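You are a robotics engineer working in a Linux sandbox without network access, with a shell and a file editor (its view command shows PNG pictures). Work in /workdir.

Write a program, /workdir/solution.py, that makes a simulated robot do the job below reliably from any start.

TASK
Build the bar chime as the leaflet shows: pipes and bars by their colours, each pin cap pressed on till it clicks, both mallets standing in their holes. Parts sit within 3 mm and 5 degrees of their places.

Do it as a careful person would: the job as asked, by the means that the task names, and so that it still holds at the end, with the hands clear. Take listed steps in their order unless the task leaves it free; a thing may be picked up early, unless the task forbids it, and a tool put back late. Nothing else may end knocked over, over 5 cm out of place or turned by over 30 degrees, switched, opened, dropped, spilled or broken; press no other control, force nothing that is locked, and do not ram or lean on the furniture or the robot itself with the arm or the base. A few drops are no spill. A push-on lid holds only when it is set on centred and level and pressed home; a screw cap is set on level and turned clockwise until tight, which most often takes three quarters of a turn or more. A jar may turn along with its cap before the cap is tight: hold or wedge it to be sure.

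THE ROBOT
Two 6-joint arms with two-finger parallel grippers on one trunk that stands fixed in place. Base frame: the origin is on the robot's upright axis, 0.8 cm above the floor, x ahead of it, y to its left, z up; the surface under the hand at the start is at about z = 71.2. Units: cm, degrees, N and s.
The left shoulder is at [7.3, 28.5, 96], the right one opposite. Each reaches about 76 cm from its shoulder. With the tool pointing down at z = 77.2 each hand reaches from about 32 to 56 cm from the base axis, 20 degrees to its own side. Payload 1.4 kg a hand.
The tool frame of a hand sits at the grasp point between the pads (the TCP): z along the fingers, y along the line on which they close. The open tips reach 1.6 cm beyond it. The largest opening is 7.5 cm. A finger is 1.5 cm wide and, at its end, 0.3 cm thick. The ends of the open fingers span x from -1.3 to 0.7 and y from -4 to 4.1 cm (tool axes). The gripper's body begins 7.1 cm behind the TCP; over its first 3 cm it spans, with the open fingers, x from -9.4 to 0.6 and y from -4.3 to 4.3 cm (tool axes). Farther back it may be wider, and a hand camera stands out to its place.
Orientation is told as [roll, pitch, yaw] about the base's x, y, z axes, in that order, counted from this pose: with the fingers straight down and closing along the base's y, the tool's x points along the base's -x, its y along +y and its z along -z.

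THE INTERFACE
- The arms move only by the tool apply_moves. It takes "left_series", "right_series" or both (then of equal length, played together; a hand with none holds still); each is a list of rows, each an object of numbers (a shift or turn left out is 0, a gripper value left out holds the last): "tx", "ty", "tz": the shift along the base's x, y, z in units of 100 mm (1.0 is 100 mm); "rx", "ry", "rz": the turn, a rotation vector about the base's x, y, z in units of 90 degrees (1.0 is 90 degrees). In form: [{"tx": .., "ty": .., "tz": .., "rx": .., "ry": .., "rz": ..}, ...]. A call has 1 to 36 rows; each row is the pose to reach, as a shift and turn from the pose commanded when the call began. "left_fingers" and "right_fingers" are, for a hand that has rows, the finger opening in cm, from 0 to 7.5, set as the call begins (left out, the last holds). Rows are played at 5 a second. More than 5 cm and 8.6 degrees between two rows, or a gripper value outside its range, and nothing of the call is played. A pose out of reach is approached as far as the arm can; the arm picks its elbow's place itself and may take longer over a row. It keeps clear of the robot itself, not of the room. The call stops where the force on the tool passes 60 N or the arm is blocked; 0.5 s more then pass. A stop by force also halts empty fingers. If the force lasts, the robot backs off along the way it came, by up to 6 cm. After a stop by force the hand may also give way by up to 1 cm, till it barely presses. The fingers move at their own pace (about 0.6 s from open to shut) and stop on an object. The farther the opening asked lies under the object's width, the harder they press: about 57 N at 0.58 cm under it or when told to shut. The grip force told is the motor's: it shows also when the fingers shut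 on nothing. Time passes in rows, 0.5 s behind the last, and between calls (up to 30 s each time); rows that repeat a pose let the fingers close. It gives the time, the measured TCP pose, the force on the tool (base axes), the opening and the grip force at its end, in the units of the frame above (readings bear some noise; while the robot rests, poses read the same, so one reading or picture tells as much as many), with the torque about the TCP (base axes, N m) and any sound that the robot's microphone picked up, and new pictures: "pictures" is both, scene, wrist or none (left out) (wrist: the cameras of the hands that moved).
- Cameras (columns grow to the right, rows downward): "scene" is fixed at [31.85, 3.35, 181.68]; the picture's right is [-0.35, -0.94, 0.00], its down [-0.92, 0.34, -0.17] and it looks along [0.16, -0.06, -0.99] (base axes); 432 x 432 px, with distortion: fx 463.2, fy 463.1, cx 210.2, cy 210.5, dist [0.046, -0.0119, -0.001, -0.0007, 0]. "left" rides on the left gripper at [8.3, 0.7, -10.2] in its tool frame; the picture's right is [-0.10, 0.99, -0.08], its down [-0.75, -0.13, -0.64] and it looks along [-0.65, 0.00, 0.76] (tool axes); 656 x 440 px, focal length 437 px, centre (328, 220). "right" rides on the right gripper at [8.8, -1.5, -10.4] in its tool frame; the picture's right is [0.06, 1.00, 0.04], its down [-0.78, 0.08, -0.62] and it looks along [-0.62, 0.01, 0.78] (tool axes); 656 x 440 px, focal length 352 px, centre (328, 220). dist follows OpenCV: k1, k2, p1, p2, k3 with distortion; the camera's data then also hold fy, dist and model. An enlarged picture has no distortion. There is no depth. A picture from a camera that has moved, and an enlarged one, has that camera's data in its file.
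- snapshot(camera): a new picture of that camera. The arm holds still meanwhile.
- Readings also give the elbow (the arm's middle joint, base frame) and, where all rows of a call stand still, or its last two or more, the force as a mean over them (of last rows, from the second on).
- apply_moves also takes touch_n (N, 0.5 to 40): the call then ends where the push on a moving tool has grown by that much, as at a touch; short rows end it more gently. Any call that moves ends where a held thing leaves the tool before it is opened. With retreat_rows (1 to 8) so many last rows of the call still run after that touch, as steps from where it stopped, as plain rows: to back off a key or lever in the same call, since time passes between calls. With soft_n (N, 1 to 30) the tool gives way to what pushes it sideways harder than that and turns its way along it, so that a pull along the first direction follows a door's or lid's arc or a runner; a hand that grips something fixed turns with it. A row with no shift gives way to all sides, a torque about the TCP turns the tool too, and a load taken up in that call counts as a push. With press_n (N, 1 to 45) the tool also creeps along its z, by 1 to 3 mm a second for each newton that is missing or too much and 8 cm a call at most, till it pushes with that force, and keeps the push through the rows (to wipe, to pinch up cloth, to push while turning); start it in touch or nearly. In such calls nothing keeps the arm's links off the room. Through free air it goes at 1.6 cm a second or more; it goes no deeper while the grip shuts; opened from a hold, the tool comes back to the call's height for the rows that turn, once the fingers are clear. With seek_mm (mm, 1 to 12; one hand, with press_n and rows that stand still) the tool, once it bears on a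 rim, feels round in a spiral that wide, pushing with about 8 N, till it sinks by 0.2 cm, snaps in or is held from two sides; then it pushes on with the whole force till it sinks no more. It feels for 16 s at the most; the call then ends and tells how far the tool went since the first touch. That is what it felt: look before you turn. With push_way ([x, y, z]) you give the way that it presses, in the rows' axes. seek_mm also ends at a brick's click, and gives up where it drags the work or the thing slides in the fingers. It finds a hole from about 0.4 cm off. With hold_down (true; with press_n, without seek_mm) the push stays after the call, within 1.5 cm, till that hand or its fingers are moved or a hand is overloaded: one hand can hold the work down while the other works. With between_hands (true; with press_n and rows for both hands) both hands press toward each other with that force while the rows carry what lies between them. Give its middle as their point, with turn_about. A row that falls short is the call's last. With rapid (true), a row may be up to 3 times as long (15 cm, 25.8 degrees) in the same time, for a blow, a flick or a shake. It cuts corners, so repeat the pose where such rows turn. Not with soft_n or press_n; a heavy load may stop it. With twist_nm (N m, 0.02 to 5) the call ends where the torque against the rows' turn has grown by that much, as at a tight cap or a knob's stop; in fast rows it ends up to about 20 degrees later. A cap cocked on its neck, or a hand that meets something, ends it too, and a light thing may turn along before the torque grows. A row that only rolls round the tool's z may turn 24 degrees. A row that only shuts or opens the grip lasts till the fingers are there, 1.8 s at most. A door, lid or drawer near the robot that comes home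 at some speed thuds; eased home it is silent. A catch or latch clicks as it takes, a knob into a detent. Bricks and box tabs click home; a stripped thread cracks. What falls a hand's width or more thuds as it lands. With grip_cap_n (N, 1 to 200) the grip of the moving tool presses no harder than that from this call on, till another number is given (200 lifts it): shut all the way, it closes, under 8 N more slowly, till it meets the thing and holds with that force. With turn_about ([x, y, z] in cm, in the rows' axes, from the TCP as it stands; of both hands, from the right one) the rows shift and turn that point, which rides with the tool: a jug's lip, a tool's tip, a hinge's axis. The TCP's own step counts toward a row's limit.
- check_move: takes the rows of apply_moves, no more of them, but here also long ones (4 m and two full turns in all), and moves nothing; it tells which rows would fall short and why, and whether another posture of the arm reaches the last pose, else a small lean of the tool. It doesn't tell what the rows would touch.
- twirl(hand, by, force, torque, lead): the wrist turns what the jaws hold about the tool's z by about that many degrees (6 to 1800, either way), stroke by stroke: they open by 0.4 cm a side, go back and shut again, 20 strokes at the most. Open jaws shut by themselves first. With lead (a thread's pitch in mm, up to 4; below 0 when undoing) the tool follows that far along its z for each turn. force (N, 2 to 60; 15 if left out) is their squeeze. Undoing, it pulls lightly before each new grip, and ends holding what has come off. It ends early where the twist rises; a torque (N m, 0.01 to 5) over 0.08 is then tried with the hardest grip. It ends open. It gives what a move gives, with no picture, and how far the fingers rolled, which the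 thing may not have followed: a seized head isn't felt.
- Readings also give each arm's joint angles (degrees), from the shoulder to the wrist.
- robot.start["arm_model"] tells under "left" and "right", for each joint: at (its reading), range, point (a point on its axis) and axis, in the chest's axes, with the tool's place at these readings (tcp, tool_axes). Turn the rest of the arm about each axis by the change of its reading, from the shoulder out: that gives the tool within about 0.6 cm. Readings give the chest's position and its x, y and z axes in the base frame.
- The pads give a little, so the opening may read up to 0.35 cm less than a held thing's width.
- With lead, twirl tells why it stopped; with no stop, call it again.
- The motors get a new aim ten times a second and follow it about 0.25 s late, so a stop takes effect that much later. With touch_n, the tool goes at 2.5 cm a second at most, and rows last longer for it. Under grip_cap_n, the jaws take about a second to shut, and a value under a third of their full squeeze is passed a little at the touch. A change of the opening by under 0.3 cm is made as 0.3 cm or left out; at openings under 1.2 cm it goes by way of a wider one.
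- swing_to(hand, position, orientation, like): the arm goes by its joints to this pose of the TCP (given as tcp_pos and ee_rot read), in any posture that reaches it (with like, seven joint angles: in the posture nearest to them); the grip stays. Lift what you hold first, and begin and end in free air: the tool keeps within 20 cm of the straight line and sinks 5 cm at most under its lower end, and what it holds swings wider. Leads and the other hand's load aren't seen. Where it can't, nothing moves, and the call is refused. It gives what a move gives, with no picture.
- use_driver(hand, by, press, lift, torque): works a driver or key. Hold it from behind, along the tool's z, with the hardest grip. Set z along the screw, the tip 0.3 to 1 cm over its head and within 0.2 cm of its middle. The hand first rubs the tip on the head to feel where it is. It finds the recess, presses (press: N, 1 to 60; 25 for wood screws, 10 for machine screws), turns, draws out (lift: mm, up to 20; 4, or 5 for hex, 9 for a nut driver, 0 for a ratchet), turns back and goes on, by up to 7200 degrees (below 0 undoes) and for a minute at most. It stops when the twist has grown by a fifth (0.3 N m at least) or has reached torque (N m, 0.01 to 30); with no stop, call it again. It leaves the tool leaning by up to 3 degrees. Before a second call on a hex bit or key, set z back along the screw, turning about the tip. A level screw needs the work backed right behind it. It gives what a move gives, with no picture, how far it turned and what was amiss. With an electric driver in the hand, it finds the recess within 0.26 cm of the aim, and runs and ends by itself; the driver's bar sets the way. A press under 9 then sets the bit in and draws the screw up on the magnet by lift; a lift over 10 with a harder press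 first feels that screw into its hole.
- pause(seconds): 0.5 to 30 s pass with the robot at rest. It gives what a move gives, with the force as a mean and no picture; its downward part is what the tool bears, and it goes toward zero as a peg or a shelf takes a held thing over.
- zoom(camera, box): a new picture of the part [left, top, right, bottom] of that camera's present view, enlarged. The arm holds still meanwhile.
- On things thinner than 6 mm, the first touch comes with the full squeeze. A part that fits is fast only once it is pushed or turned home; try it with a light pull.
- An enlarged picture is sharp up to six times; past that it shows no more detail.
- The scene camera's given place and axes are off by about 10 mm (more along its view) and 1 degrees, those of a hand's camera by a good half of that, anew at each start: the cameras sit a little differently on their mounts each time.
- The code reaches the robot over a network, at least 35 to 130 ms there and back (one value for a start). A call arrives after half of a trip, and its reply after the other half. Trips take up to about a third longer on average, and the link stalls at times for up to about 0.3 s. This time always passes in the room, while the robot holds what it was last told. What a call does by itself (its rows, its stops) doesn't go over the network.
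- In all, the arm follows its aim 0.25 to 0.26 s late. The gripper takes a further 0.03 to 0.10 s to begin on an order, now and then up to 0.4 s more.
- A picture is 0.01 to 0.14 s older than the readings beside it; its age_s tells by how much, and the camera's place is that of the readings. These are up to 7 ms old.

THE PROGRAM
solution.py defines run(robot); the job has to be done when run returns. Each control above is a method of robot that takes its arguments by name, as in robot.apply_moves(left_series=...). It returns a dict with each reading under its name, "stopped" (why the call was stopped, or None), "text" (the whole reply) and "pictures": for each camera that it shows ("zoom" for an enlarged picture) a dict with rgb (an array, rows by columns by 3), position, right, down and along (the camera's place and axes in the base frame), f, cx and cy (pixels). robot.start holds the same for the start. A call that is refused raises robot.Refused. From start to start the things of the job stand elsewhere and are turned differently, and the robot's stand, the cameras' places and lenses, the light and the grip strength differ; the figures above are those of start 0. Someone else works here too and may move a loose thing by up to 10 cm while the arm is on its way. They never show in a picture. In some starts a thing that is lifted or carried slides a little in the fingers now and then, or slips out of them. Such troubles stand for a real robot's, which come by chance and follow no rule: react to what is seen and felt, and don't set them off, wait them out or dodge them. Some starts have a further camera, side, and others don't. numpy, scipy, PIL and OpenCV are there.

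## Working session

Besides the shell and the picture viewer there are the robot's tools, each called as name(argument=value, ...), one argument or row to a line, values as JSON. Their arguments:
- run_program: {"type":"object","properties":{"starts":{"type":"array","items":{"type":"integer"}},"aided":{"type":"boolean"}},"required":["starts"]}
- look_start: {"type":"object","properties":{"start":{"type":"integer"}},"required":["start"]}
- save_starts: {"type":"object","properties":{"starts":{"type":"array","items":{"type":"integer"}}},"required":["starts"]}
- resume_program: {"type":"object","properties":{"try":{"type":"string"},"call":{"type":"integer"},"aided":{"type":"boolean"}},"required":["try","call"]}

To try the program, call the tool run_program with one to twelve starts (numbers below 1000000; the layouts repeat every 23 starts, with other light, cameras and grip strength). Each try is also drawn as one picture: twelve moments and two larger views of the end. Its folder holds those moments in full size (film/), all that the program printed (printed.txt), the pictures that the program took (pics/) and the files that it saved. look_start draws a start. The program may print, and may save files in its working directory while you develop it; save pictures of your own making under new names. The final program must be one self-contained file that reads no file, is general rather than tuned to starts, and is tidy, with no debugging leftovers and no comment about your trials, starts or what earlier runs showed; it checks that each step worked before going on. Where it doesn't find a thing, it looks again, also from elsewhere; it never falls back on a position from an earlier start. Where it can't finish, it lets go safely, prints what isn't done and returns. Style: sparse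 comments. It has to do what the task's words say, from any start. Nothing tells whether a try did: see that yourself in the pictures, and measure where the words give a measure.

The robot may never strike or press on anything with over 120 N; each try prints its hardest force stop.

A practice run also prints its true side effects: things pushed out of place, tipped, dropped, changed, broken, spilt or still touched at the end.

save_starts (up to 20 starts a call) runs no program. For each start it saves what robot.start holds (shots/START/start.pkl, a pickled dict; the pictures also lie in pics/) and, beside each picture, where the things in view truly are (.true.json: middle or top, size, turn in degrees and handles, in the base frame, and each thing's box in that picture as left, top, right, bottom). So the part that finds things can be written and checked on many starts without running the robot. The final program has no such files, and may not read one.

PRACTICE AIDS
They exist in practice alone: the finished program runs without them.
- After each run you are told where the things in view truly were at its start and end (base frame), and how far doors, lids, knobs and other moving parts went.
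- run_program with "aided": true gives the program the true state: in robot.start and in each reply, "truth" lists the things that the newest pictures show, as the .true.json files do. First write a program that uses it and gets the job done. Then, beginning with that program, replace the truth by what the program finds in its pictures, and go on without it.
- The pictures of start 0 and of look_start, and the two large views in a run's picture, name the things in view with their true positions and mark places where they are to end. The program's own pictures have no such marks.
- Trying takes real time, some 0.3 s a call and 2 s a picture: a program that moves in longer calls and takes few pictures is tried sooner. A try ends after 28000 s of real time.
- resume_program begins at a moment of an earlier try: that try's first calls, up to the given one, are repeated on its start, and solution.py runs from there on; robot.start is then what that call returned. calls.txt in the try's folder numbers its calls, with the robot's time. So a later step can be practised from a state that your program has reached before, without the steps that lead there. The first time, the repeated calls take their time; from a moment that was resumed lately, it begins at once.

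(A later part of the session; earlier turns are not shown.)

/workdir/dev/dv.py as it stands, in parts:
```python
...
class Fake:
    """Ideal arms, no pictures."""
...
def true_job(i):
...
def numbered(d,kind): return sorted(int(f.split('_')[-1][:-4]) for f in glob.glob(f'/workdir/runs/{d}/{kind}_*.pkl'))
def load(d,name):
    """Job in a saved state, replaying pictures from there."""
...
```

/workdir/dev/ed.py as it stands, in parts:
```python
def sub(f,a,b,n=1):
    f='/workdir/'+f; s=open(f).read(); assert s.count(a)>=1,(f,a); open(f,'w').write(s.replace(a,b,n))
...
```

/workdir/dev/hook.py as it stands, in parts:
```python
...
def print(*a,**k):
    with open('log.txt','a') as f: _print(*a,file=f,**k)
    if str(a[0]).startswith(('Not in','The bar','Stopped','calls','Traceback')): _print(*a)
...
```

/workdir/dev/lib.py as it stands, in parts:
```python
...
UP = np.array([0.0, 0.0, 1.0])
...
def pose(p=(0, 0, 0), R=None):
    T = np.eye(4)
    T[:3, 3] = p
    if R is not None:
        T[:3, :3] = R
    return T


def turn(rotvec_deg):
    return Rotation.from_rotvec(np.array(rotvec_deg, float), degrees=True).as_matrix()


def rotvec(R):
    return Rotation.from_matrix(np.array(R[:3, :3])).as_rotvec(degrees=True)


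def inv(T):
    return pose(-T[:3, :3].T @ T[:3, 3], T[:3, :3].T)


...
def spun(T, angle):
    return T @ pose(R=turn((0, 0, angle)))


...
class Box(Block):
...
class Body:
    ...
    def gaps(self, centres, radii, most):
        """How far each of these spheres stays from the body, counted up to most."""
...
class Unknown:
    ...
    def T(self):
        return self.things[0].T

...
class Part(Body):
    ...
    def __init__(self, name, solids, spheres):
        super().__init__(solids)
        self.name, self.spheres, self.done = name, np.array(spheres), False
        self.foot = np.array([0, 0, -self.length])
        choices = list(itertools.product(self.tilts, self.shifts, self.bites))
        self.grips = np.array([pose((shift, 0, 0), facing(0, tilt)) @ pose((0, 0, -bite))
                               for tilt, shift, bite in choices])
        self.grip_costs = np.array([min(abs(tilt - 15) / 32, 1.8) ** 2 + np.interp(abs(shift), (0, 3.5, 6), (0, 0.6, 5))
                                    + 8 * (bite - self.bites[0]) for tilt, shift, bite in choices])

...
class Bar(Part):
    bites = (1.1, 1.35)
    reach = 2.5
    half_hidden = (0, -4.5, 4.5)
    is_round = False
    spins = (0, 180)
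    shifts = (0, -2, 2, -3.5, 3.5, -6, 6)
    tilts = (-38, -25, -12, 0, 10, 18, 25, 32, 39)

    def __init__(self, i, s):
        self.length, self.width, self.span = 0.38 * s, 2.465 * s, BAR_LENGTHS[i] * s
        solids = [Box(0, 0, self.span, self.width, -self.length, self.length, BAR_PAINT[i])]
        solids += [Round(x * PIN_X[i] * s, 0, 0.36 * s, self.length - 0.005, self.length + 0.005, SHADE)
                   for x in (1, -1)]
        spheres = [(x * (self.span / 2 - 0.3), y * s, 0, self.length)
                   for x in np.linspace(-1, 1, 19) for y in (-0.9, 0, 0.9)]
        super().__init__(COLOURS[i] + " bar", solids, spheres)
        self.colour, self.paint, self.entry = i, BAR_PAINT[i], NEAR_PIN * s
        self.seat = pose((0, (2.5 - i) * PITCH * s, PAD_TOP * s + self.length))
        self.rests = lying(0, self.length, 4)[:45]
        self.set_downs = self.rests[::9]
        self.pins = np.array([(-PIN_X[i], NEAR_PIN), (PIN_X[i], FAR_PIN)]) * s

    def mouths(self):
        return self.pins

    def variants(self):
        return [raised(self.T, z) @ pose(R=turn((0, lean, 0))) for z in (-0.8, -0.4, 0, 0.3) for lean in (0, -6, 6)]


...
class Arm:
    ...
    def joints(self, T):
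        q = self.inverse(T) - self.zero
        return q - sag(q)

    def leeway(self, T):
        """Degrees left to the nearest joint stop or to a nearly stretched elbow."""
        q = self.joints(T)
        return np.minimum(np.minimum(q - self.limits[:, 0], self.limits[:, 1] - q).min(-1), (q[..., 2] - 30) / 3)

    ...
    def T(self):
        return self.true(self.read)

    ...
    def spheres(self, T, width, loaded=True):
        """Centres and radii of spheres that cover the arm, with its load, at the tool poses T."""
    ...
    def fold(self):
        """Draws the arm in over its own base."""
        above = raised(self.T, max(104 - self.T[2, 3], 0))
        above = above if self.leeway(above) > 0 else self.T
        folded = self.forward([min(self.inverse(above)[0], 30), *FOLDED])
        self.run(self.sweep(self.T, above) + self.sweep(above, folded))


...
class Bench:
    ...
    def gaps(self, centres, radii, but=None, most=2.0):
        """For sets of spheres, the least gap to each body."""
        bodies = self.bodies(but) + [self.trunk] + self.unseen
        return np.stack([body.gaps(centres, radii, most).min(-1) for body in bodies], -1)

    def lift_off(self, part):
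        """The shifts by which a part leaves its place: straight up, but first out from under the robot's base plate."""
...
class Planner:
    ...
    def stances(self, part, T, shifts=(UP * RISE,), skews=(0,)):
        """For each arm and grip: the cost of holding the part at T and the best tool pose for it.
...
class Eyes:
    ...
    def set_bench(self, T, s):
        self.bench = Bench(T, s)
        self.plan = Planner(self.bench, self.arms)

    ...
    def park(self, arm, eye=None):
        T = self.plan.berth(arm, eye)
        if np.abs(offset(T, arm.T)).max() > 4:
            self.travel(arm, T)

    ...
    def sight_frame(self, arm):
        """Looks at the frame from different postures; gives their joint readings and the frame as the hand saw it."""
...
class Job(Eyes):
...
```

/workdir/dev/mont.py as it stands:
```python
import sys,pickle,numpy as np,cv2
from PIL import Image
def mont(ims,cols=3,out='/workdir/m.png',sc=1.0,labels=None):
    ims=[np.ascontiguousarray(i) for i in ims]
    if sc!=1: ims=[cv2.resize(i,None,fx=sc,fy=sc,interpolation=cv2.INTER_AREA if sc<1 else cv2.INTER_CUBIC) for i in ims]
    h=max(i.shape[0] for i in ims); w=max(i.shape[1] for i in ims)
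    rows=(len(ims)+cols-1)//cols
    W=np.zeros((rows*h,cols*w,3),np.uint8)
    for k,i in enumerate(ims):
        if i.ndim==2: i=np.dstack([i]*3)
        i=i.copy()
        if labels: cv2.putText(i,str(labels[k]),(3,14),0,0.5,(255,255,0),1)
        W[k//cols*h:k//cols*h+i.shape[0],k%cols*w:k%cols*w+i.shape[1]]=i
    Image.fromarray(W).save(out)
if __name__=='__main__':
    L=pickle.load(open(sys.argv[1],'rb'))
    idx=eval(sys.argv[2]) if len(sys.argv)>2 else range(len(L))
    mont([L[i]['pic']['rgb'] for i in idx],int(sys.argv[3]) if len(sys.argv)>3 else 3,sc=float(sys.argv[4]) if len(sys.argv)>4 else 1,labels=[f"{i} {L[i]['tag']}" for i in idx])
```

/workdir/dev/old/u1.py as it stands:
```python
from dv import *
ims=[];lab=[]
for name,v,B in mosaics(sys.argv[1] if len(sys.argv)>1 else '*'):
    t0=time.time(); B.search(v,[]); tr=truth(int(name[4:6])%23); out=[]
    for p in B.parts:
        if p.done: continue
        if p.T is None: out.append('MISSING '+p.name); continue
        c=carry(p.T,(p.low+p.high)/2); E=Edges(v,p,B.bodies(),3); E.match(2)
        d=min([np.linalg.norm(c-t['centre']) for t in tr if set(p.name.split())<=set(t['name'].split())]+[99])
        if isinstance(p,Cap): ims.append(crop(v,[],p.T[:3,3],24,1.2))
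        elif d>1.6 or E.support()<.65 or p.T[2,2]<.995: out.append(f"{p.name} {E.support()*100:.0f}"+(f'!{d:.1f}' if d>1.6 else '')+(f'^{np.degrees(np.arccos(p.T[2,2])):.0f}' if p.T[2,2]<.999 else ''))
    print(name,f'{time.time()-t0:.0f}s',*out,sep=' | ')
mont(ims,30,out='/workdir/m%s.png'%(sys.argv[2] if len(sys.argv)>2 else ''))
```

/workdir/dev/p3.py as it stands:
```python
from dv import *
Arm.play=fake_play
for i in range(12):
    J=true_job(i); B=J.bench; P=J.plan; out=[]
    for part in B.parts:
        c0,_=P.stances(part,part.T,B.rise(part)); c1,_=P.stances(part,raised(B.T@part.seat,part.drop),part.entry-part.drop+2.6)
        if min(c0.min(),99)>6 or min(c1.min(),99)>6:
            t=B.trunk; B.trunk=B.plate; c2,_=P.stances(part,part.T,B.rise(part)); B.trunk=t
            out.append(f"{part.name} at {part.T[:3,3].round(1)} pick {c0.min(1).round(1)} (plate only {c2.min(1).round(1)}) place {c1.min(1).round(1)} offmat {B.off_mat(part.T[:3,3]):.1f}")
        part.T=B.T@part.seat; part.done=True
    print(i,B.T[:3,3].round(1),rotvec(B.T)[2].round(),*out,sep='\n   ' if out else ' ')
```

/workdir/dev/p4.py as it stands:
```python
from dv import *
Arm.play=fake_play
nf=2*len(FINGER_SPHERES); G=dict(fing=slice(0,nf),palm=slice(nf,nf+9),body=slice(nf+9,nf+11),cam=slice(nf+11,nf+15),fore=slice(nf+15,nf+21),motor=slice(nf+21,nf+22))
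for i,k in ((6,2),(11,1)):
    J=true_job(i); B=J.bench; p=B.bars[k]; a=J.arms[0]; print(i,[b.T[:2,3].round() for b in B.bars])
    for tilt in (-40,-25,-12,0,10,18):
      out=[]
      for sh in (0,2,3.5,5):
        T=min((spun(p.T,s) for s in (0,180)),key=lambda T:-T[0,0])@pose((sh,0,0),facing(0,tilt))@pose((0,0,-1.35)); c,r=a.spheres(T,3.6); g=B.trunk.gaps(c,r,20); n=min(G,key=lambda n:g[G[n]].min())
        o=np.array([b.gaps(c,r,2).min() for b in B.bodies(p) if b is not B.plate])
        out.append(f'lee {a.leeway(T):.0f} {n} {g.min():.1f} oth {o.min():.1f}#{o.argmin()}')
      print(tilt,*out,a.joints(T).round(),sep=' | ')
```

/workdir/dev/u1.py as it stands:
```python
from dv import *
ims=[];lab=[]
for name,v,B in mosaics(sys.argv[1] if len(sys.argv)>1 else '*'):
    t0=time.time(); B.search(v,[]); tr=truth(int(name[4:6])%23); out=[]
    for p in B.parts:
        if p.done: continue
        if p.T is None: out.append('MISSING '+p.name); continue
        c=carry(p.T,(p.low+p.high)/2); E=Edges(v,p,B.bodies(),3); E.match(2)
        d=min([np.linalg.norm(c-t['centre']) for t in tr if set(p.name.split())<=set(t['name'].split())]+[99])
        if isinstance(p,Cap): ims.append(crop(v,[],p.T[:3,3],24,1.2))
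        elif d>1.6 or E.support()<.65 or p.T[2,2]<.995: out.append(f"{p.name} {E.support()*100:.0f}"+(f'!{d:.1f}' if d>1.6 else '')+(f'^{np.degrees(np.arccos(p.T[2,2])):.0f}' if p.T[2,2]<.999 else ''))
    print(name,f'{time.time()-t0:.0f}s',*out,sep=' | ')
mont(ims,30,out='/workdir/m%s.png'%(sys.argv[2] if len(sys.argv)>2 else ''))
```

```bash
cd /workdir; grep -H EVENT runs/02[3-9]*/log.txt runs/03*/log.txt | grep -v "025_start11" | cut -c1-170; cd dev; 
(python u1.py '007_0[0-5]*' a; python u1.py '02[35]*' a) > u_new1.txt & (python u1.py '007_0[6-9]*' b; python u1.py '007_1*' b;  python u1.py '028*' b; python u1.py '03*' b ) > u_new2.txt; wait; cp u_new.cmp u_old.cmp
for t in new; do cat u_${t}1.txt u_${t}2.txt | sed -E 's/\| [0-9]+s//; s/ [0-9]+!/!/g; s/\| [a-z ]+![12]\.[0-9]//g; s/\| [a-z ]+ [0-9]+( |$)//g; s/ +/ /g; s/ $//' > u_$t.cmp; done; diff u_old.cmp u_new.cmp | grep -v 032_47
```

```text
runs/023_start8/log.txt:EVENT 408 ['stops so far: 1', 'stopped in row 24 (left hand): the arm was blocked (hand on something outside); the commanded pose is now the measu
runs/023_start8/log.txt:EVENT 471 ['stops so far: 2', 'stopped in row 5 (left hand): the arm was blocked (hand on something outside); the commanded pose is now the measur
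runs/023_start8/log.txt:EVENT 473 ['heard: thud', 'stops so far: 2']
runs/025_start10/log.txt:EVENT 546 ['heard: snap', 'stops so far: 1', 'stopped in row 13 (right hand): the arm was blocked; the commanded pose is now the measured one']
runs/029_start32/log.txt:EVENT 201 ["stopped in row 4 (left hand): the force on the tool changed by as much as was asked; the commanded pose now lies on the row's line, a
runs/029_start32/log.txt:EVENT 203 ['heard: thud']
runs/032_start33/log.txt:EVENT 267 ['stopped in row 6 (left hand): the held thing left the tool; the commanded pose is now the measured one']
runs/035_start51/log.txt:EVENT 272 ['stopped in row 5 (left hand): the held thing left the tool; the commanded pose is now the measured one']
runs/035_start53/log.txt:EVENT 221 ['stopped in row 6 (left hand): the held thing left the tool; the commanded pose is now the measured one']
runs/035_start57/log.txt:EVENT 367 ['stopped in row 6 (left hand): the held thing left the tool; the commanded pose is now the measured one']
```

```bash
cd /workdir/dev; cat p2.py; cat > z4.py <<'E'
from dv import *
seen={}
for d in sorted(glob.glob('/workdir/runs/0[23][2-9]_*')):
    n=numbered(d.split('/')[-1],'lo')
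    if not n: continue
    S=pickle.load(open(f'{d}/lo_{n[0]}.pkl','rb')); k=int(d.split('start')[-1]); F=S['F']
    seen[k]=(F[:2,3],rotvec(F)[2].round(),np.hypot(*F[:2,3]).round(1),inv(F)[:2,3],round(S['s'],3))
for k in sorted(seen,key=lambda k:(k%23,k)): print(k%23,k,*seen[k])
E
python z4.py
```

```text
from dv import *
Arm.play=fake_play
def desc(m,part):
    k=int(np.abs(part.grips-m.grip).sum((1,2)).argmin()); t,s,b=list(itertools.product(part.tilts,part.shifts,part.bites))[k]
    return f"{m.arm.side[0]}{t}"+(f"s{s}" if s else '')+('b' if b!=part.bites[0] else '')
for i in eval(sys.argv[1]):
    t0=time.time(); J=true_job(i); B=J.bench; P=J.plan; out=[]
    for part in B.parts:
        d=[]
        try:
            for _ in range(5):
                m=P.next_move(part); a=m.arm; w=P.other(a); d.append(desc(m,part))
                target=m.place@inv(m.grip); point=carry(target,(0,0,part.entry-part.drop-part.length))
                J.reach(a,raised(m.pick,RISE),part.width+2*SLACK); a.glide(m.pick); a.load,a.hold=part,inv(m.grip); a.width=part.width
                [a.glide(pose(s)@m.pick) for s in B.lift_off(part)]; d[-1]+=f'[{np.hypot(*B.lift_off(part)[-1][:2]):.1f}]'.replace('[0.0]','')+'.'
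                J.reach(a,raised(m.place,part.entry-part.drop+1 if m.target is None else 2)); d[-1]=d[-1][:-1]; part.T=a.T@a.hold
                if m.target is None:
                    J.watch(a,m.place,point)
                    if not J.watching: d[-1]+='?'
                    else: e=(w.T@w.mount)[:3,3]-point; d[-1]+=f'({abs(unit(e)@m.place[:3,1]):.1f})'
                a.glide(m.place); a.load=None; part.T=target; a.width=part.width+2*SLACK; a.glide(raised(m.place,RISE))
                if m.target is None: break
        except Trouble as e:
            d.append(str(e))
            for a in J.arms: a.load=None; a.aim=a.read=a.forward([0,*FOLDED])
        part.T=B.T@part.seat; part.done=True; out.append('>'.join(d))
    print(i,' | '.join(' '.join(out[a:b]) for a,b in ((0,6),(6,12),(12,18),(18,20))),J.robot.rows,round(time.time()-t0))
0 23 [55.41  6.39] 14.0 55.8 [-55.36   6.85] 1.006
0 46 [55.41  6.35] 14.0 55.8 [-55.35   6.85] 1.004
1 1 [55.31  8.08] -0.0 55.9 [-55.3   -8.16] 1.036
1 24 [55.27  8.08] -0.0 55.9 [-55.26  -8.19] 1.034
1 47 [50.93 27.54] 45.0 57.9 [-55.44  16.69] 1.031
2 2 [57.41  3.02] -8.0 57.5 [-56.4  -11.14] 0.995
2 25 [57.37  3.02] -8.0 57.5 [-56.37 -11.1 ] 0.994
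2 48 [57.39  2.92] -8.0 57.5 [-56.4  -11.02] 0.993
3 3 [55.81 14.45] 4.0 57.7 [-56.64 -10.74] 0.981
3 26 [55.83 14.3 ] 4.0 57.6 [-56.63 -10.68] 0.982
3 49 [55.79 14.36] 4.0 57.6 [-56.61 -10.69] 0.981
4 4 [53.59  8.72] 14.0 54.3 [-54.07   4.9 ] 0.988
4 27 [53.59  8.63] 14.0 54.3 [-54.07   4.88] 0.989
4 50 [53.61  8.78] 14.0 54.3 [-54.11   4.83] 0.987
5 28 [54.79  6.52] 12.0 55.2 [-54.97   4.75] 1.048
5 51 [54.69  6.52] 12.0 55.1 [-54.87   4.77] 1.048
6 6 [46.02 29.97] 35.0 54.9 [-54.87   2.29] 1.021
6 29 [45.95 29.99] 36.0 54.9 [-54.82   2.35] 1.02
7 30 [51.73 27.26] 10.0 58.5 [-55.71 -17.76] 1.045
7 53 [51.84 27.12] 10.0 58.5 [-55.74 -17.75] 1.046
8 8 [55.5   8.02] 5.0 56.1 [-56.    -2.84] 1.044
8 31 [55.46  7.91] 5.0 56.0 [-55.95  -2.84] 1.045
8 54 [55.43  7.94] 5.0 56.0 [-55.93  -2.81] 1.044
9 9 [52.81 14.46] 8.0 54.8 [-54.28  -7.2 ] 0.989
9 32 [52.78 14.68] 8.0 54.8 [-54.3   -7.25] 0.989
9 55 [52.87 14.48] 8.0 54.8 [-54.34  -7.17] 0.991
10 10 [52.57 13.47] 5.0 54.3 [-53.48  -9.23] 1.028
10 33 [52.55 13.65] 5.0 54.3 [-53.51  -9.2 ] 1.027
11 11 [50.73 17.18] 30.0 53.6 [-52.49  10.64] 0.978
11 34 [50.73 17.22] 30.0 53.6 [-52.51  10.63] 0.978
11 57 [50.67 17.25] 30.0 53.5 [-52.47  10.59] 0.977
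```

```bash
cd /workdir/dev; python - <<'E'
s=open('p2.py').read()
s=s.replace("    t0=time.time(); J=true_job(i); B=J.bench; P=J.plan; out=[]\n","""    t0=time.time(); rng=np.random.default_rng(i); J0=true_job(i%12); B0=J0.bench
    for _ in range(99):
        r=np.array([rng.uniform(-57.5,-52),rng.uniform(-22,22),0]); bearing=rng.uniform(-20,38); yaw=bearing-np.degrees(np.arctan2(-r[1],-r[0]))
        if -35<yaw<50: break
    R=turn((0,0,yaw)); F=pose(-R@r+UP*B0.T[2,3],R)
    J=Job(Fake(i%12)); [a.fold() for a in J.arms]; J.set_bench(F,B0.s); B=J.bench; P=J.plan; out=[]; note=''
    class Stop(Exception): pass
    def stop(*a): raise Stop
    J.look=lambda *a: None; J.fit_mount=stop; P.margin=2.
    for a in J.arms:
        try: J.sight_frame(a)
        except Stop: pass
        except Exception as e: note+=f' CAL {a.side} {e!r}'
        try: J.park(a)
        except Exception as e: note+=f' PARK {a.side} {e!r}'
    P.margin=0.; B.unseen=[]
    for p,q in zip(B.parts,B0.parts): p.T=F@inv(B0.T)@q.T; p.seat=q.seat
    print('#',i,F[:2,3].round(),'yaw',round(yaw),'robot',r[:2].round(),note)
""")
open('p3.py','w').write(s)
E
(python p3.py "range(0,14)" > p3a.txt 2>&1 & python p3.py "range(14,28)" > p3b.txt 2>&1; wait); cat p3a.txt p3b.txt | sed -E 's/\(([01]\.[5-9]|1\.0)\)//g'
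```

```text
# 0 [ 52. -17.] yaw -28 robot [-54. -10.] 
0 r32 r25 r18 r-12 r0 r-12 | l39s-2 l39s-2 l39s-2 l39s-6 r10s2 r10s-2 | no grip reaches the pin cap no grip reaches the pin cap no grip reaches the pin cap no grip reaches the pin cap r0 r-25(0.1) | r20 r50 1433 62
# 1 [ 57. -12.] yaw 8 robot [-55.  20.] 
1 r32 r32 r32 r25 r25 r25 | r32s-2 l39s-3.5 r25s-2 r32s-2 r25 r18s-2 | r18 r18 r18 r18 r18 r25 | r50 r60 1710 32
# 2 [50. 26.] yaw 18 robot [-56.  -9.] 
2 r45>l0 l32 l39 l25 l10 l18 | l10s2 l10s2 l10s2 l10s2 l18s2 l18s2 | l10 l25 l18 l32 l0 l0 | l50 l40 1735 33
# 3 [52. 26.] yaw 15 robot [-57. -12.] 
3 l39 l45 l10 l10 l32 l18 | l10s2 l10s2 l10s-2 l10s-2 l10s-2 l25s2 | l0 l18 l18 l32 l0 l10b | l50 l40 1690 51
# 4 [42. 31.] yaw 37 robot [-52.   0.] 
4 l18 l0 l32 l10 l39 l25 | no grip reaches the red bar l0s2[2.5] l-12s6b[6.5].>no free way for the left arm l-12s2[8.5] l10s2 l0s2 | l10 l25 l18 l32 l0 l0 | l40 l30 1707 45
# 5 [54.  9.] yaw 24 robot [-53.  14.] 
5 r52 r52 r45 r45 r39 r39 | l10s2 l18s6[1.0] l25s2 l39s6 l39s-2 r32s-2 | r32 r32 r32 r32 l32 l25 | r60 r80 1709 34
# 6 [55.  1.] yaw -6 robot [-55.  -7.] 
6 l32 r45 r39 r32 r32 r25 | l25s-2 l25s-2 l25s-2 l32s-2 r32s2 r18s-2 | l25 r-12 r25 r0 l18 l18 | r40 l70 1751 23
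# 7 [51. 24.] yaw 43 robot [-54.  17.] 
7 r60>l0 l52 r60>l10 r60 l52 l25 | l-12s2[4.0] l-25s6b[13.5] l0s2 l-25s3.5[7.5] l-12s3.5 l32s-2(0.1) | l39 r10>l18 r10>l10 r18>l25 l32 l18 | r90 l60 2440 44
# 8 [60. -2.] yaw 20 robot [-56.  21.] 
8 r45 r45 r45 r39 r39 r39 | l25s-2 l39 r39s-2 r39s-2 r32s-2 r32s-2 | r32 r32 r32 r32 r32 r32 | r60 r70 1650 23
# 9 [52. 14.] yaw 5 robot [-53.  -9.] 
9 l45 l45 r45 l39 l18 l25 | l10s2 l10s-2 l10s-2 l10s-2 r39s-2 l25s-2 | l10 l32 l25 r25 l0 l0 | r50 l50 1854 31
# 10 [47. 25.] yaw 14 robot [-52. -13.] 
10 l32 l25 l18 r60 l10 l10 | l0s2 l10s2 l0s2 l10s2 l10s-2 l10s2 | l0 l18 l10 l25 l0 l0 | l50 l30 1746 42
# 11 [55. 15.] yaw 15 robot [-57.  -0.] 
11 l39 l60 r52 l25 l45 r39 | l10s-2 l10s-2 l18s-2 l18s-2 r39s-2 l32s-2 | l25 r39 l39 r32 l18 l10 | r60 l60 1856 32
# 12 [59. -9.] yaw 10 robot [-56.  20.] 
12 r39 r39 r39 r32 r32 r32 | r32s-2 l39s-2b r25s-2 r32s-2 r25s-2 r25s-2 | r18 r18 r18 r18 r25 r25 | r50 r60 1696 26
# 13 [49. 25.] yaw 44 robot [-53.  16.] 
13 l45 r60 l32 l45 l52 l32 | l-12s2b[6.0] l-25s6[13.5] l0s3.5b l-12s6b[9.5] l10 l25s-2(0.1) | l39 r45 l45 r45 l10 l0 | r90 l50 2072 22
# 14 [50. 19.] yaw 14 robot [-53.  -6.] 
14 r39>l0 l32 l45 l32 l18 l18 | l10s2 l10s2 l10s2 l10s2 l18s2 l25s2 | l18 l32 l25 r32 l0 l0 | r60 l40 1832 34
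# 15 [55. -0.] yaw 14 robot [-54.  14.] 
15 r45 r39 r39 r32 r32 r32 | l18s-2 l32s2 r32s-2 r39 r25s-2 r32s2 | r25 r25 r25 r18 r25 r45b | r50 r60 1638 32
# 16 [ 53. -14.] yaw -18 robot [-54.  -3.] 
16 r32 r25 r32 r18 r10 r10 | l32s-2 l39s-2 r32s-2 l39s-3.5 r10s-2 r25s-2 | r-35b no grip reaches the pin cap no grip reaches the pin cap no grip reaches the pin cap r-25b r-25 | r30 r50 1622 67
# 17 [54. 12.] yaw -3 robot [-53. -15.] 
17 l39 r0>l18 l25 l32 l25 r32 | l10s-2 l18s-2 l18s-2 l18s-2 l25s-2 l25s-2 | l10 l39 l18 l32 l10 l0 | r50 l50 1887 42
# 18 [56. -4.] yaw 6 robot [-55.  10.] 
18 r45 r39 r39 r32 r32 r25 | l25s-2 l32s-2 r32s-2 l39s-3.5 r32s2 r25s-2 | r25 r18 r25 r18 r25 l32 | r50(0.4) r70 1762 34
# 19 [58. -4.] yaw 15 robot [-55.  19.] 
19 r45 r45 r45 r39 r39 r32 | l25s-2 l39 r32s-2 r39s-2 r32s-3.5 r25s-2 | r25 r25 r25 r25 r25 r32 | r50 r70 1695 32
# 20 [ 55. -13.] yaw -15 robot [-56.  -2.] 
20 r39 r32 r25 r18 r10 r10 | l39s-2 l39s-2 r39s-2 l39s-6b r10s-2 r18s2 | r-25 r-35b r-25b r-12b r18 r25 | r30 r60 1858 44
# 21 [50. 19.] yaw 26 robot [-53.   5.] 
21 l52 l52 r52 r52 l32 l18 | l0s2 l0s6[4.0] l10s2 l18s6 r39s-2 l18s-2 | l25 r39 l39 r39 l10 l0 | r60 l50 1849 34
# 22 [ 55. -15.] yaw -28 robot [-55. -13.] 
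22 r39 r32 r25 r39 r10 r0 | l39s-2 l39s-3.5 l39s-3.5 l39s-6 r18s2 r18s-2 | r-35b no grip reaches the pin cap no grip reaches the pin cap no grip reaches the pin cap r-12 r32 | r30 r60 1452 56
# 23 [ 53. -12.] yaw -6 robot [-54.   6.] 
23 r32 r32 r18 r18 r10 r0 | l32s-2 l32s-2 r18s-2 r39s-3.5 r18s-2 r10s2 | r-25 r-25 r-12 r0 r18 r18 | r30 r50 1848 40
# 24 [54. 13.] yaw 9 robot [-56.  -4.] 
24 l39 l18 l45 l32 r39 r39 | l10s-2 l10s-2 l18s-2 l18s-2 l25s-2 l32s-2 | l25 r32 l32 r32 l18 l0 | r50 l50 1771 35
# 25 [60. -8.] yaw -29 robot [-57. -22.] 
25 l52 r45 r45 r32 r25 r18 | l39s-3.5 l39s-3.5 l39s-3.5 l39s-3.5 r32s2 r18s-2 | l39 r-35b r-35 no grip reaches the pin cap l39 l39 | r40 l80 1731 40
# 26 [ 54. -16.] yaw -28 robot [-55. -12.] 
26 r39 r32 r25 r18 r10 r0 | l39s-3.5 l39s-3.5 l39s-3.5 l39s-6b r10s-2 r10s-2 | no grip reaches the pin cap no grip reaches the pin cap no grip reaches the pin cap no grip reaches the pin cap r-25 r25 | r20 r60 1373 41
# 27 [ 53. -12.] yaw -22 robot [-54.  -8.] 
27 r32 r39 r18 r18 r10 r0 | l32s-2 l39s-2 l39s-2 l39s-2 r10s2 r0s-2 | no grip reaches the pin cap no grip reaches the pin cap no grip reaches the pin cap no grip reaches the pin cap r-12b r0b>r25 | r20 r50 1487 45
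```

```bash
cd /workdir/dev; cat y15.py; python - <<'E'
s=open('p3.py').read()
s=s[:s.index('    for part in B.parts:\n        d=[]')]+'''
    for p in B.pipes: p.T=B.T@p.seat; p.done=True
    for part in B.bars[:4]:
        print(part.name,part.T[:3,3],B.lift_off(part)[-1])
        c,_=P.stances(part, part.T, B.lift_off(part), (0, -7, 7, -14, 14)); G=list(itertools.product(part.tilts,part.shifts,part.bites))
        print([(G[k],c[0,k].round(1).item()) for k in np.argsort(c[0])[:5]])
'''
open('p4.py','w').write(s)
E
python p4.py "[4]"
```

```text
from dv import *
Arm.play=fake_play
for dx,dy in ((0,0),(-2,0),(0,-3),(-4,0),(-3,-3),(0,-8),(3,-10),(0,6)):
    J,S=load('032_start47','st_239'); B=J.bench; J.robot.rows=0
    B.bars[1].T=B.T@pose((-13.75,37.88,-6.73))
    for b in [B,B.frame,B.board,B.room]+B.parts: b.T=pose((dx,dy,0))@b.T
    out=[]
    for p in B.bars[:4]:
        ch=list(itertools.product(p.tilts,p.shifts,p.bites)); d=[]
        try:
          for _ in range(4):
            m=J.plan.next_move(p); a=m.arm; k=int(np.abs(p.grips-m.grip).sum((1,2)).argmin()); lo=B.lift_off(p)
            d.append(f'{ch[k]} c{J.plan.stances(p,p.T,lo,(0,-7,7,-14,14))[0][J.arms.index(a),k]:.0f} o{np.hypot(*lo[-1][:2]):.0f}')
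            J.reach(a,raised(m.pick,RISE),p.width+2*SLACK); a.glide(m.pick); a.load,a.hold=p,inv(m.grip); a.width=p.width
            [a.glide(pose(s)@m.pick) for s in lo]
            J.reach(a,raised(m.place,4)); a.glide(m.place); a.load=None; p.T=m.place@inv(m.grip); a.glide(raised(m.place,RISE))
            if m.target is None: break
        except Trouble as e: d.append(str(e)); a.load=None; a.aim=a.read=a.forward([0,*FOLDED])
        p.T=B.T@p.seat; p.done=True; out.append(' > '.join(d))
    print(dx,dy,*out,sep=' | ')
# 4 [42. 31.] yaw 37 robot [-52.   0.] 
red bar [16.62 43.27 73.47] [9.51 7.32 3.2 ]
[((-38, 0, 1.1), inf), ((-38, 0, 1.35), inf), ((-38, -2, 1.1), inf), ((-38, -2, 1.35), inf), ((-38, 2, 1.1), inf)]
orange bar [10.   51.88 73.47] [1.98 1.53 3.2 ]
[((-12, 0, 1.35), 0.1), ((-12, -2, 1.35), 0.1), ((0, 2, 1.35), 0.1), ((-25, 0, 1.35), 0.1), ((-25, -2, 1.35), 0.2)]
yellow bar [19.95 38.91 73.47] [5.15 3.97 3.2 ]
[((-12, 6, 1.35), 3.8), ((-25, 2, 1.35), 13.8), ((-12, 6, 1.1), 17.3), ((-25, 6, 1.1), 20.1), ((-25, 2, 1.1), 24.7)]
green bar [13.33 47.53 73.47] [6.73 5.19 3.2 ]
[((-25, 2, 1.35), 0.3), ((-12, 6, 1.35), 0.4), ((-25, 2, 1.1), 0.7), ((-12, 6, 1.1), 0.8), ((-25, 0, 1.35), 2.9)]
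```

```bash
cd /workdir/dev; python - <<'E'
from ed import *
sub('src/2_kit.py','''    shifts = (0, -2, 2, -3.5, 3.5, -6, 6)
''','')
sub('src/2_kit.py','''        solids = [Box(0, 0, self.span, self.width''','''        self.shifts = [0] + [side * x for x in (2, 3.5, 0.33 * self.span, self.span / 2 - 0.8) for side in (-1, 1)]
        solids = [Box(0, 0, self.span, self.width''')
sub('src/2_kit.py','''np.interp(abs(shift), (0, 3.5, 6), (0, 0.6, 5))''','''max(abs(shift) / 6, 1.8 * abs(shift) - 5.7)''')
E
cat ../src/*.py > lib.py; python p4.py "[4]"; (python y15.py > y15.txt & python p3.py "[4,7,13,21,5]" | sed -E 's/\(([01]\.[5-9]|1\.0)\)//g; s/(\.[0-9])[0-9]+/\1/g'; wait); sed -E 's/(\.[0-9][0-9])[0-9]+/\1/g; s/np.float64//g' y15.txt
```

```text
# 4 [42. 31.] yaw 37 robot [-52.   0.] 
red bar [16.62 43.27 73.47] [9.51 7.32 3.2 ]
[((-38, 0, 1.1), inf), ((-38, 0, 1.35), inf), ((-38, -2, 1.1), inf), ((-38, -2, 1.35), inf), ((-38, 2, 1.1), inf)]
orange bar [10.   51.88 73.47] [1.98 1.53 3.2 ]
[((0, np.float64(8.199873283928905), 1.35), 0.1), ((-12, np.float64(8.199873283928905), 1.35), 0.1), ((10, np.float64(8.199873283928905), 1.35), 0.1), ((-12, 0, 1.35), 0.1), ((-12, -2, 1.35), 0.1)]
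yellow bar [19.95 38.91 73.47] [5.15 3.97 3.2 ]
[((-12, np.float64(7.670175022909214), 1.35), 1.8), ((-12, np.float64(7.670175022909214), 1.1), 4.1), ((-25, np.float64(5.590315515120081), 1.35), 8.3), ((-12, np.float64(5.590315515120081), 1.35), 10.3), ((-25, 2, 1.35), 13.8)]
green bar [13.33 47.53 73.47] [6.73 5.19 3.2 ]
[((-25, 2, 1.35), 0.3), ((-25, 2, 1.1), 0.7), ((0, np.float64(7.000556466525831), 1.35), 1.0), ((0, np.float64(7.000556466525831), 1.1), 1.2), ((-12, np.float64(5.148367267907049), 1.35), 1.4)]
# 4 [42. 31.] yaw 37 robot [-52.   0.] 
4 l18 l0 l32 l10 l39 l25 | no grip reaches the red bar l0s2[2.5] l-12s7.6b[6.5].>no free way for the left arm l-12s2[8.5] l10s2 l0s2 | l10 l25 l18 l32 l0 l0 | l40 l30 1706 40
# 7 [51. 24.] yaw 43 robot [-54.  17.] 
7 r60>l0 l52 r60>l10 r60 l52 l25 | l-12s2[4.0] l-25s6.1b[13.5] l0s2 l-25s3.5[7.5] l-12s3.5 l32s-2(0.1) | l39 r10>l18 r10>l10 r18>l25 l32 l18 | r90 l60 2440 43
# 13 [49. 25.] yaw 44 robot [-53.  16.] 
13 l45 r60 l32 l45 l52 l32 | l-12s2b[6.0] l-25s6.1[13.5] l0s3.5b l-12s5.3b[9.5] l10 l25s-2(0.1) | l39 r45 l45 r45 l10 l0 | r90 l50 2078 19
# 21 [50. 19.] yaw 26 robot [-53.   5.] 
21 l52 l52 r52 r52 l32 l18 | l0s2 l0s5.9[4.0] l10s2 l18s6.9 r39s-2 l18s-2 | l25 r39 l39 r39 l10 l0 | r60 l50 1851 22
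# 5 [54.  9.] yaw 24 robot [-53.  14.] 
5 r52 r52 r45 r45 r39 r39 | l10s2 l18s6.2[1.0] l25s2 l39s5.4 l39s-2 r32s-2 | r32 r32 r32 r32 l32 l25 | r60 r80 1710 21
0 | 0 | (-12, 2, 1.1) c0 o4 | (-12, (8.48), 1.1) c3 o12 | (0, 2, 1.1) c0 o0 | (-25, 3.5, 1.35) c2 o8
-2 | 0 | (-12, 2, 1.1) c1 o7 | (-25, (6.12), 1.35) c5 o14 | (-12, -2, 1.1) c1 o0 | (-12, (5.31), 1.35) c82 o11 > no free way for the left arm
0 | -3 | (-12, 2, 1.1) c0 o4 | (-12, (6.12), 1.35) c6 o14 | (0, 2, 1.1) c0 o0 | (-25, 3.5, 1.35) c2 o8
-4 | 0 | (-12, 3.5, 1.35) c6 o10 > (0, 2, 1.35) c2 o0 | (-12, (6.12), 1.35) c4 o14 | (-12, 2, 1.1) c1 o3 | no grip reaches the green bar
-3 | -3 | (-12, 2, 1.1) c4 o8 | (-12, (8.48), 1.35) c8 o14 | (-12, -2, 1.1) c2 o2 | no grip reaches the green bar
0 | -8 | (-12, 2, 1.1) c0 o4 | no grip reaches the orange bar | (0, 2, 1.1) c0 o0 | (-25, 3.5, 1.35) c2 o8
3 | -10 | (-12, -2, 1.1) c0 o0 | (-25, (8.48), 1.1) c6 o11 > no free way for the left arm | (18, 2, 1.1) c1 o0 | (-12, 2, 1.1) c1 o4
0 | 6 | (-12, 0, 1.1) c1 o4 | (-12, -2, 1.1) c1 o6 | (0, 2, 1.1) c0 o0 | (-12, 2, 1.35) c1 o7 > (0, -2, 1.35) c2 o0
```

```bash
cd /workdir/dev; cat >> p4.py <<'E'
    part=B.bars[0]; a=J.arms[0]; G=list(itertools.product(part.tilts,part.shifts,part.bites)); lo=B.lift_off(part); print(a.base)
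    names=['frame','board','room','plate']+[p.name for p in B.parts if p is not part]+['trunk']
    for sp in (0,180):
      for g,grip in zip(G,part.grips):
        T=spun(part.T,sp)@grip
        if a.leeway(T)<-8 or g[2]<1.2: continue
        o=[]
        for s in (0*UP,UP*3.2,*lo[-2:]):
            gp=B.gaps(*a.spheres(pose(s)@T,part.width+1.1,False),part,1.); o.append(f'{names[gp.argmin()]} {gp.min():.1f}')
        print(sp,np.array(g),a.leeway(T).round(),a.leeway(pose(lo[-1])@T).round(),a.joints(T).round(),o)
E
python p4.py "[4]" | tail -n +10
```

```text
[ 5.98 30.01 96.  ]
0 [-38.     0.     1.35] 27.0 4.0 [-45.  51. 111.  56.  95.  -6.] ['trunk -0.4', 'trunk -0.7', 'room -3.1', 'room -3.1']
0 [-38.    -2.     1.35] 29.0 9.0 [-45.  49. 116.  52.  95.  -6.] ['trunk -1.3', 'trunk -1.7', 'room -1.1', 'room -1.1']
0 [-38.     2.     1.35] 25.0 -1.0 [-45.  54. 105.  59.  94.  -5.] ['board 0.2', 'trunk 0.1', 'room -5.1', 'room -5.1']
0 [-38.    -3.5    1.35] 30.0 12.0 [-46.  48. 120.  49.  95.  -7.] ['trunk -1.5', 'trunk -2.4', 'room 0.4', 'room 0.4']
0 [-38.     3.5    1.35] 23.0 -7.0 [-44.  56. 100.  62.  94.  -5.] ['board -0.1', 'trunk 1.0', 'room -6.6', 'room -6.6']
0 [-38.    -6.28   1.35] 33.0 18.0 [-47.  45. 128.  45.  96.  -7.] ['trunk -3.8', 'trunk -3.4', 'frame 1.0', 'frame 1.0']
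0 [-38.     6.28   1.35] 20.0 -24.0 [-44.  60.  91.  68.  94.  -5.] ['board 0.7', 'frame 1.0', 'room -8.8', 'room -9.0']
0 [-38.    -8.71   1.35] 35.0 22.0 [-48.  44. 134.  40.  96.  -8.] ['trunk -5.7', 'trunk -4.4', 'board 0.6', 'trunk 0.9']
0 [-38.     8.71   1.35] 15.0 -24.0 [-43.  63.  81.  73.  94.  -5.] ['room 0.2', 'room 0.2', 'room -8.8', 'room -9.0']
0 [-25.     0.     1.35] 31.0 19.0 [-46.  39. 124.  42.  93.  -7.] ['trunk -0.6', 'trunk -0.8', 'room 0.2', 'room 0.2']
0 [-25.    -2.     1.35] 33.0 21.0 [-46.  37. 129.  39.  94.  -8.] ['trunk -1.8', 'trunk -1.9', 'frame 1.0', 'frame 1.0']
0 [-25.     2.     1.35] 29.0 16.0 [-45.  41. 118.  45.  93.  -7.] ['trunk -0.2', 'trunk 0.1', 'room -1.8', 'room -1.8']
0 [-25.    -3.5    1.35] 34.0 23.0 [-47.  35. 133.  36.  94.  -8.] ['trunk -3.0', 'trunk -2.7', 'frame 1.0', 'frame 1.0']
0 [-25.     3.5    1.35] 28.0 14.0 [-45.  43. 114.  47.  93.  -7.] ['board -0.1', 'trunk 1.0', 'room -3.3', 'room -3.3']
0 [-25.    -6.28   1.35] 35.0 26.0 [-48.  33. 140.  32.  94.  -9.] ['trunk -5.1', 'trunk -4.2', 'frame 1.0', 'frame 1.0']
0 [-25.     6.28   1.35] 25.0 7.0 [-44.  47. 106.  52.  93.  -6.] ['trunk 0.7', 'frame 1.0', 'room -6.0', 'room -6.0']
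0 [-25.    -8.71   1.35] 29.0 28.0 [-49.  30. 146.  28.  95. -11.] ['trunk -5.1', 'trunk -4.4', 'trunk 0.6', 'trunk 0.9']
0 [-25.     8.71   1.35] 23.0 -1.0 [-44.  51.  98.  56.  93.  -6.] ['board 0.8', 'frame 1.0', 'room -8.5', 'room -8.5']
0 [-12.     0.     1.35] 36.0 24.0 [-47.  27. 137.  27.  92.  -9.] ['trunk -1.9', 'trunk -1.0', 'frame 1.0', 'frame 1.0']
0 [-12.    -2.     1.35] 33.0 26.0 [-48.  25. 142.  25.  92. -10.] ['trunk -3.5', 'trunk -2.3', 'trunk 1.0', 'frame 1.0']
0 [-12.     2.     1.35] 34.0 22.0 [-46.  30. 132.  30.  92.  -8.] ['trunk -0.5', 'trunk 0.1', 'frame 1.0', 'frame 1.0']
0 [-12.    -3.5    1.35] 29.0 28.0 [-48.  23. 146.  23.  92. -11.] ['trunk -4.1', 'trunk -3.2', 'trunk 0.3', 'frame 1.0']
0 [-12.     3.5    1.35] 33.0 21.0 [-46.  32. 128.  32.  92.  -8.] ['trunk -0.5', 'frame 1.0', 'room -0.0', 'room -0.0']
0 [-12.    -6.28   1.35] 23.0 30.0 [-50.  20. 152.  20.  93. -12.] ['trunk -4.4', 'trunk -3.9', 'trunk 0.2', 'frame 1.0']
0 [-12.     6.28   1.35] 30.0 17.0 [-45.  35. 121.  35.  92.  -7.] ['trunk -0.5', 'frame 1.0', 'room -2.8', 'room -2.8']
0 [-12.    -8.71   1.35] 17.0 33.0 [-52.  17. 158.  17.  93. -14.] ['trunk -4.7', 'trunk -4.5', 'trunk 0.2', 'trunk 0.9']
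0 [-12.     8.71   1.35] 28.0 14.0 [-44.  39. 114.  39.  91.  -7.] ['trunk -0.3', 'frame 1.0', 'room -5.2', 'room -5.2']
0 [0.   0.   1.35] 26.0 29.0 [-48.  17. 149.  14.  90. -11.] ['trunk -3.6', 'trunk -1.2', 'trunk -0.3', 'frame 1.0']
0 [ 0.   -2.    1.35] 21.0 31.0 [-50.  14. 154.  12.  90. -12.] ['trunk -3.6', 'trunk -2.7', 'trunk -1.1', 'frame 1.0']
0 [0.   2.   1.35] 30.0 27.0 [-48.  20. 145.  16.  90. -10.] ['trunk -2.0', 'trunk -0.3', 'frame 1.0', 'frame 1.0']
0 [ 0.   -3.5   1.35] 18.0 32.0 [-51.  12. 157.  11.  90. -13.] ['trunk -3.6', 'trunk -3.8', 'trunk -1.1', 'frame 1.0']
0 [0.   3.5  1.35] 34.0 26.0 [-47.  22. 141.  17.  90.  -9.] ['trunk -1.8', 'trunk 0.3', 'frame 1.0', 'frame 1.0']
0 [ 0.   -6.28  1.35] 11.0 35.0 [-53.   8. 164.   9.  90. -15.] ['trunk -4.5', 'trunk -4.0', 'trunk -1.1', 'frame 1.0']
0 [0.   6.28 1.35] 35.0 23.0 [-46.  25. 134.  20.  90.  -8.] ['trunk -1.8', 'frame 1.0', 'room 0.7', 'room 0.7']
0 [ 0.   -8.71  1.35] 6.0 35.0 [-56.   4. 169.   8.  90. -18.] ['trunk -4.5', 'trunk -4.1', 'trunk -1.1', 'trunk 0.2']
0 [0.   8.71 1.35] 33.0 20.0 [-45.  29. 128.  23.  90.  -8.] ['trunk -1.8', 'frame 1.0', 'room -1.7', 'room -1.7']
0 [10.    0.    1.35] 16.0 33.0 [-50.   9. 159.   2.  88. -13.] ['trunk -3.5', 'trunk -1.6', 'trunk -2.0', 'trunk -0.1']
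0 [10.   -2.    1.35] 11.0 35.0 [-52.   6. 164.   1.  88. -14.] ['trunk -3.5', 'trunk -3.2', 'trunk -2.6', 'trunk -0.1']
0 [10.    2.    1.35] 20.0 31.0 [-49.  12. 155.   3.  88. -11.] ['trunk -3.5', 'trunk -0.3', 'trunk -0.3', 'trunk 0.4']
0 [10.   -3.5   1.35] 8.0 36.0 [-53.   3. 167.   0.  87. -15.] ['trunk -4.4', 'trunk -3.9', 'trunk -2.6', 'trunk -0.1']
0 [10.    3.5   1.35] 24.0 30.0 [-48.  14. 151.   4.  88. -11.] ['trunk -3.3', 'trunk -0.3', 'frame 1.0', 'frame 1.0']
0 [10.   -6.28  1.35] 2.0 31.0 [-57.  -2. 173.   0.  87. -19.] ['trunk -4.8', 'trunk -4.4', 'trunk -2.6', 'trunk -0.1']
0 [10.    6.28  1.35] 30.0 27.0 [-47.  18. 145.   6.  88.  -9.] ['trunk -3.3', 'trunk -0.1', 'frame 1.0', 'frame 1.0']
0 [10.   -8.71  1.35] -2.0 25.0 [-62.  -9. 177.   2.  86. -24.] ['trunk -4.8', 'trunk -4.4', 'trunk -2.6', 'trunk -0.3']
0 [10.    8.71  1.35] 36.0 25.0 [-46.  22. 139.   9.  89.  -8.] ['trunk -3.3', 'trunk -0.1', 'frame 1.0', 'frame 1.0']
0 [18.    0.    1.35] 8.0 36.0 [-52.   4. 167.  -9.  85. -14.] ['trunk -4.8', 'trunk -2.4', 'trunk -2.8', 'trunk -1.6']
0 [18.   -2.    1.35] 4.0 32.0 [-55.   0. 171.  -9.  85. -16.] ['trunk -4.8', 'trunk -3.7', 'trunk -4.0', 'trunk -1.6']
0 [18.    2.    1.35] 12.0 34.0 [-51.   7. 163.  -8.  86. -13.] ['trunk -4.8', 'trunk -1.6', 'trunk -1.6', 'trunk -1.4']
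0 [18.   -3.5   1.35] 1.0 29.0 [-57.  -3. 174.  -9.  84. -18.] ['trunk -4.8', 'trunk -4.0', 'trunk -4.1', 'trunk -1.6']
0 [18.    3.5   1.35] 15.0 33.0 [-50.  10. 160.  -7.  86. -12.] ['trunk -4.8', 'trunk -1.6', 'trunk -0.1', 'trunk -0.1']
0 [18.   -6.28  1.35] -5.0 22.0 [-62. -11. 180.  -6.  83. -23.] ['trunk -4.9', 'trunk -4.3', 'trunk -4.1', 'trunk -1.6']
0 [18.    6.28  1.35] 22.0 31.0 [-48.  14. 153.  -5.  87. -10.] ['trunk -4.8', 'trunk -1.6', 'frame 1.0', 'frame 1.0']
0 [18.    8.71  1.35] 27.0 29.0 [-47.  17. 148.  -3.  87.  -9.] ['trunk -4.8', 'trunk -1.6', 'frame 1.0', 'frame 1.0']
0 [25.    0.    1.35] 1.0 29.0 [-55.   2. 174. -20.  83. -16.] ['trunk -5.3', 'trunk -3.0', 'trunk -3.4', 'trunk -3.0']
0 [25.   -2.    1.35] -3.0 25.0 [-58.  -3. 178. -20.  82. -18.] ['trunk -5.3', 'trunk -4.2', 'trunk -4.6', 'trunk -3.0']
0 [25.    2.    1.35] 5.0 34.0 [-53.   5. 170. -20.  84. -14.] ['trunk -5.3', 'trunk -3.0', 'trunk -2.2', 'trunk -2.2']
0 [25.   -3.5   1.35] -6.0 21.0 [-61.  -7. 181. -18.  80. -21.] ['trunk -5.3', 'trunk -4.3', 'trunk -5.5', 'trunk -3.0']
0 [25.    3.5   1.35] 8.0 36.0 [-51.   7. 167. -19.  84. -12.] ['trunk -5.3', 'trunk -3.0', 'trunk -1.0', 'trunk -1.0']
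0 [25.    6.28  1.35] 14.0 34.0 [-49.  12. 161. -17.  85. -11.] ['trunk -5.3', 'trunk -3.0', 'frame 1.0', 'frame 1.0']
0 [25.    8.71  1.35] 20.0 31.0 [-48.  15. 155. -15.  86. -10.] ['trunk -5.3', 'trunk -3.0', 'frame 1.0', 'frame 1.0']
0 [32.    0.    1.35] -6.0 22.0 [-58.   4. 181. -35.  79. -18.] ['trunk -4.9', 'trunk -4.5', 'trunk -3.8', 'trunk -3.8']
0 [32.    2.    1.35] -2.0 26.0 [-55.   7. 177. -35.  81. -15.] ['trunk -4.9', 'trunk -4.5', 'trunk -2.6', 'trunk -2.6']
0 [32.    3.5   1.35] 1.0 30.0 [-53.   8. 174. -34.  82. -13.] ['trunk -4.9', 'trunk -4.5', 'trunk -1.7', 'trunk -1.7']
0 [32.    6.28  1.35] 7.0 36.0 [-51.  12. 168. -31.  83. -11.] ['trunk -4.9', 'trunk -4.5', 'trunk 1.0', 'trunk 1.0']
0 [32.    8.71  1.35] 13.0 34.0 [-49.  15. 162. -29.  84. -10.] ['trunk -4.8', 'trunk -4.5', 'frame 1.0', 'frame 1.0']
0 [39.    3.5   1.35] -5.0 22.0 [-56.  17. 180. -55.  79. -14.] ['trunk -5.1', 'trunk -5.5', 'trunk -2.1', 'trunk -2.1']
0 [39.    6.28  1.35] 1.0 29.0 [-53.  17. 174. -50.  81. -12.] ['trunk -4.7', 'trunk -5.5', 'trunk 0.4', 'trunk 0.4']
0 [39.    8.71  1.35] 6.0 35.0 [-51.  18. 169. -46.  82. -10.] ['trunk -4.3', 'trunk -5.5', 'frame 1.0', 'frame 1.0']
180 [-38.     3.5    1.35] -7.0 -45.0 [-148.   61.  182.  -46.   55.   64.] ['trunk -7.1', 'trunk -7.1', 'trunk -6.4', 'trunk -5.8']
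180 [-38.     8.71   1.35] -0.0 -65.0 [173.  45. 169.   1.  72.  25.] ['trunk -7.3', 'trunk -6.4', 'trunk -9.3', 'trunk -9.3']
```

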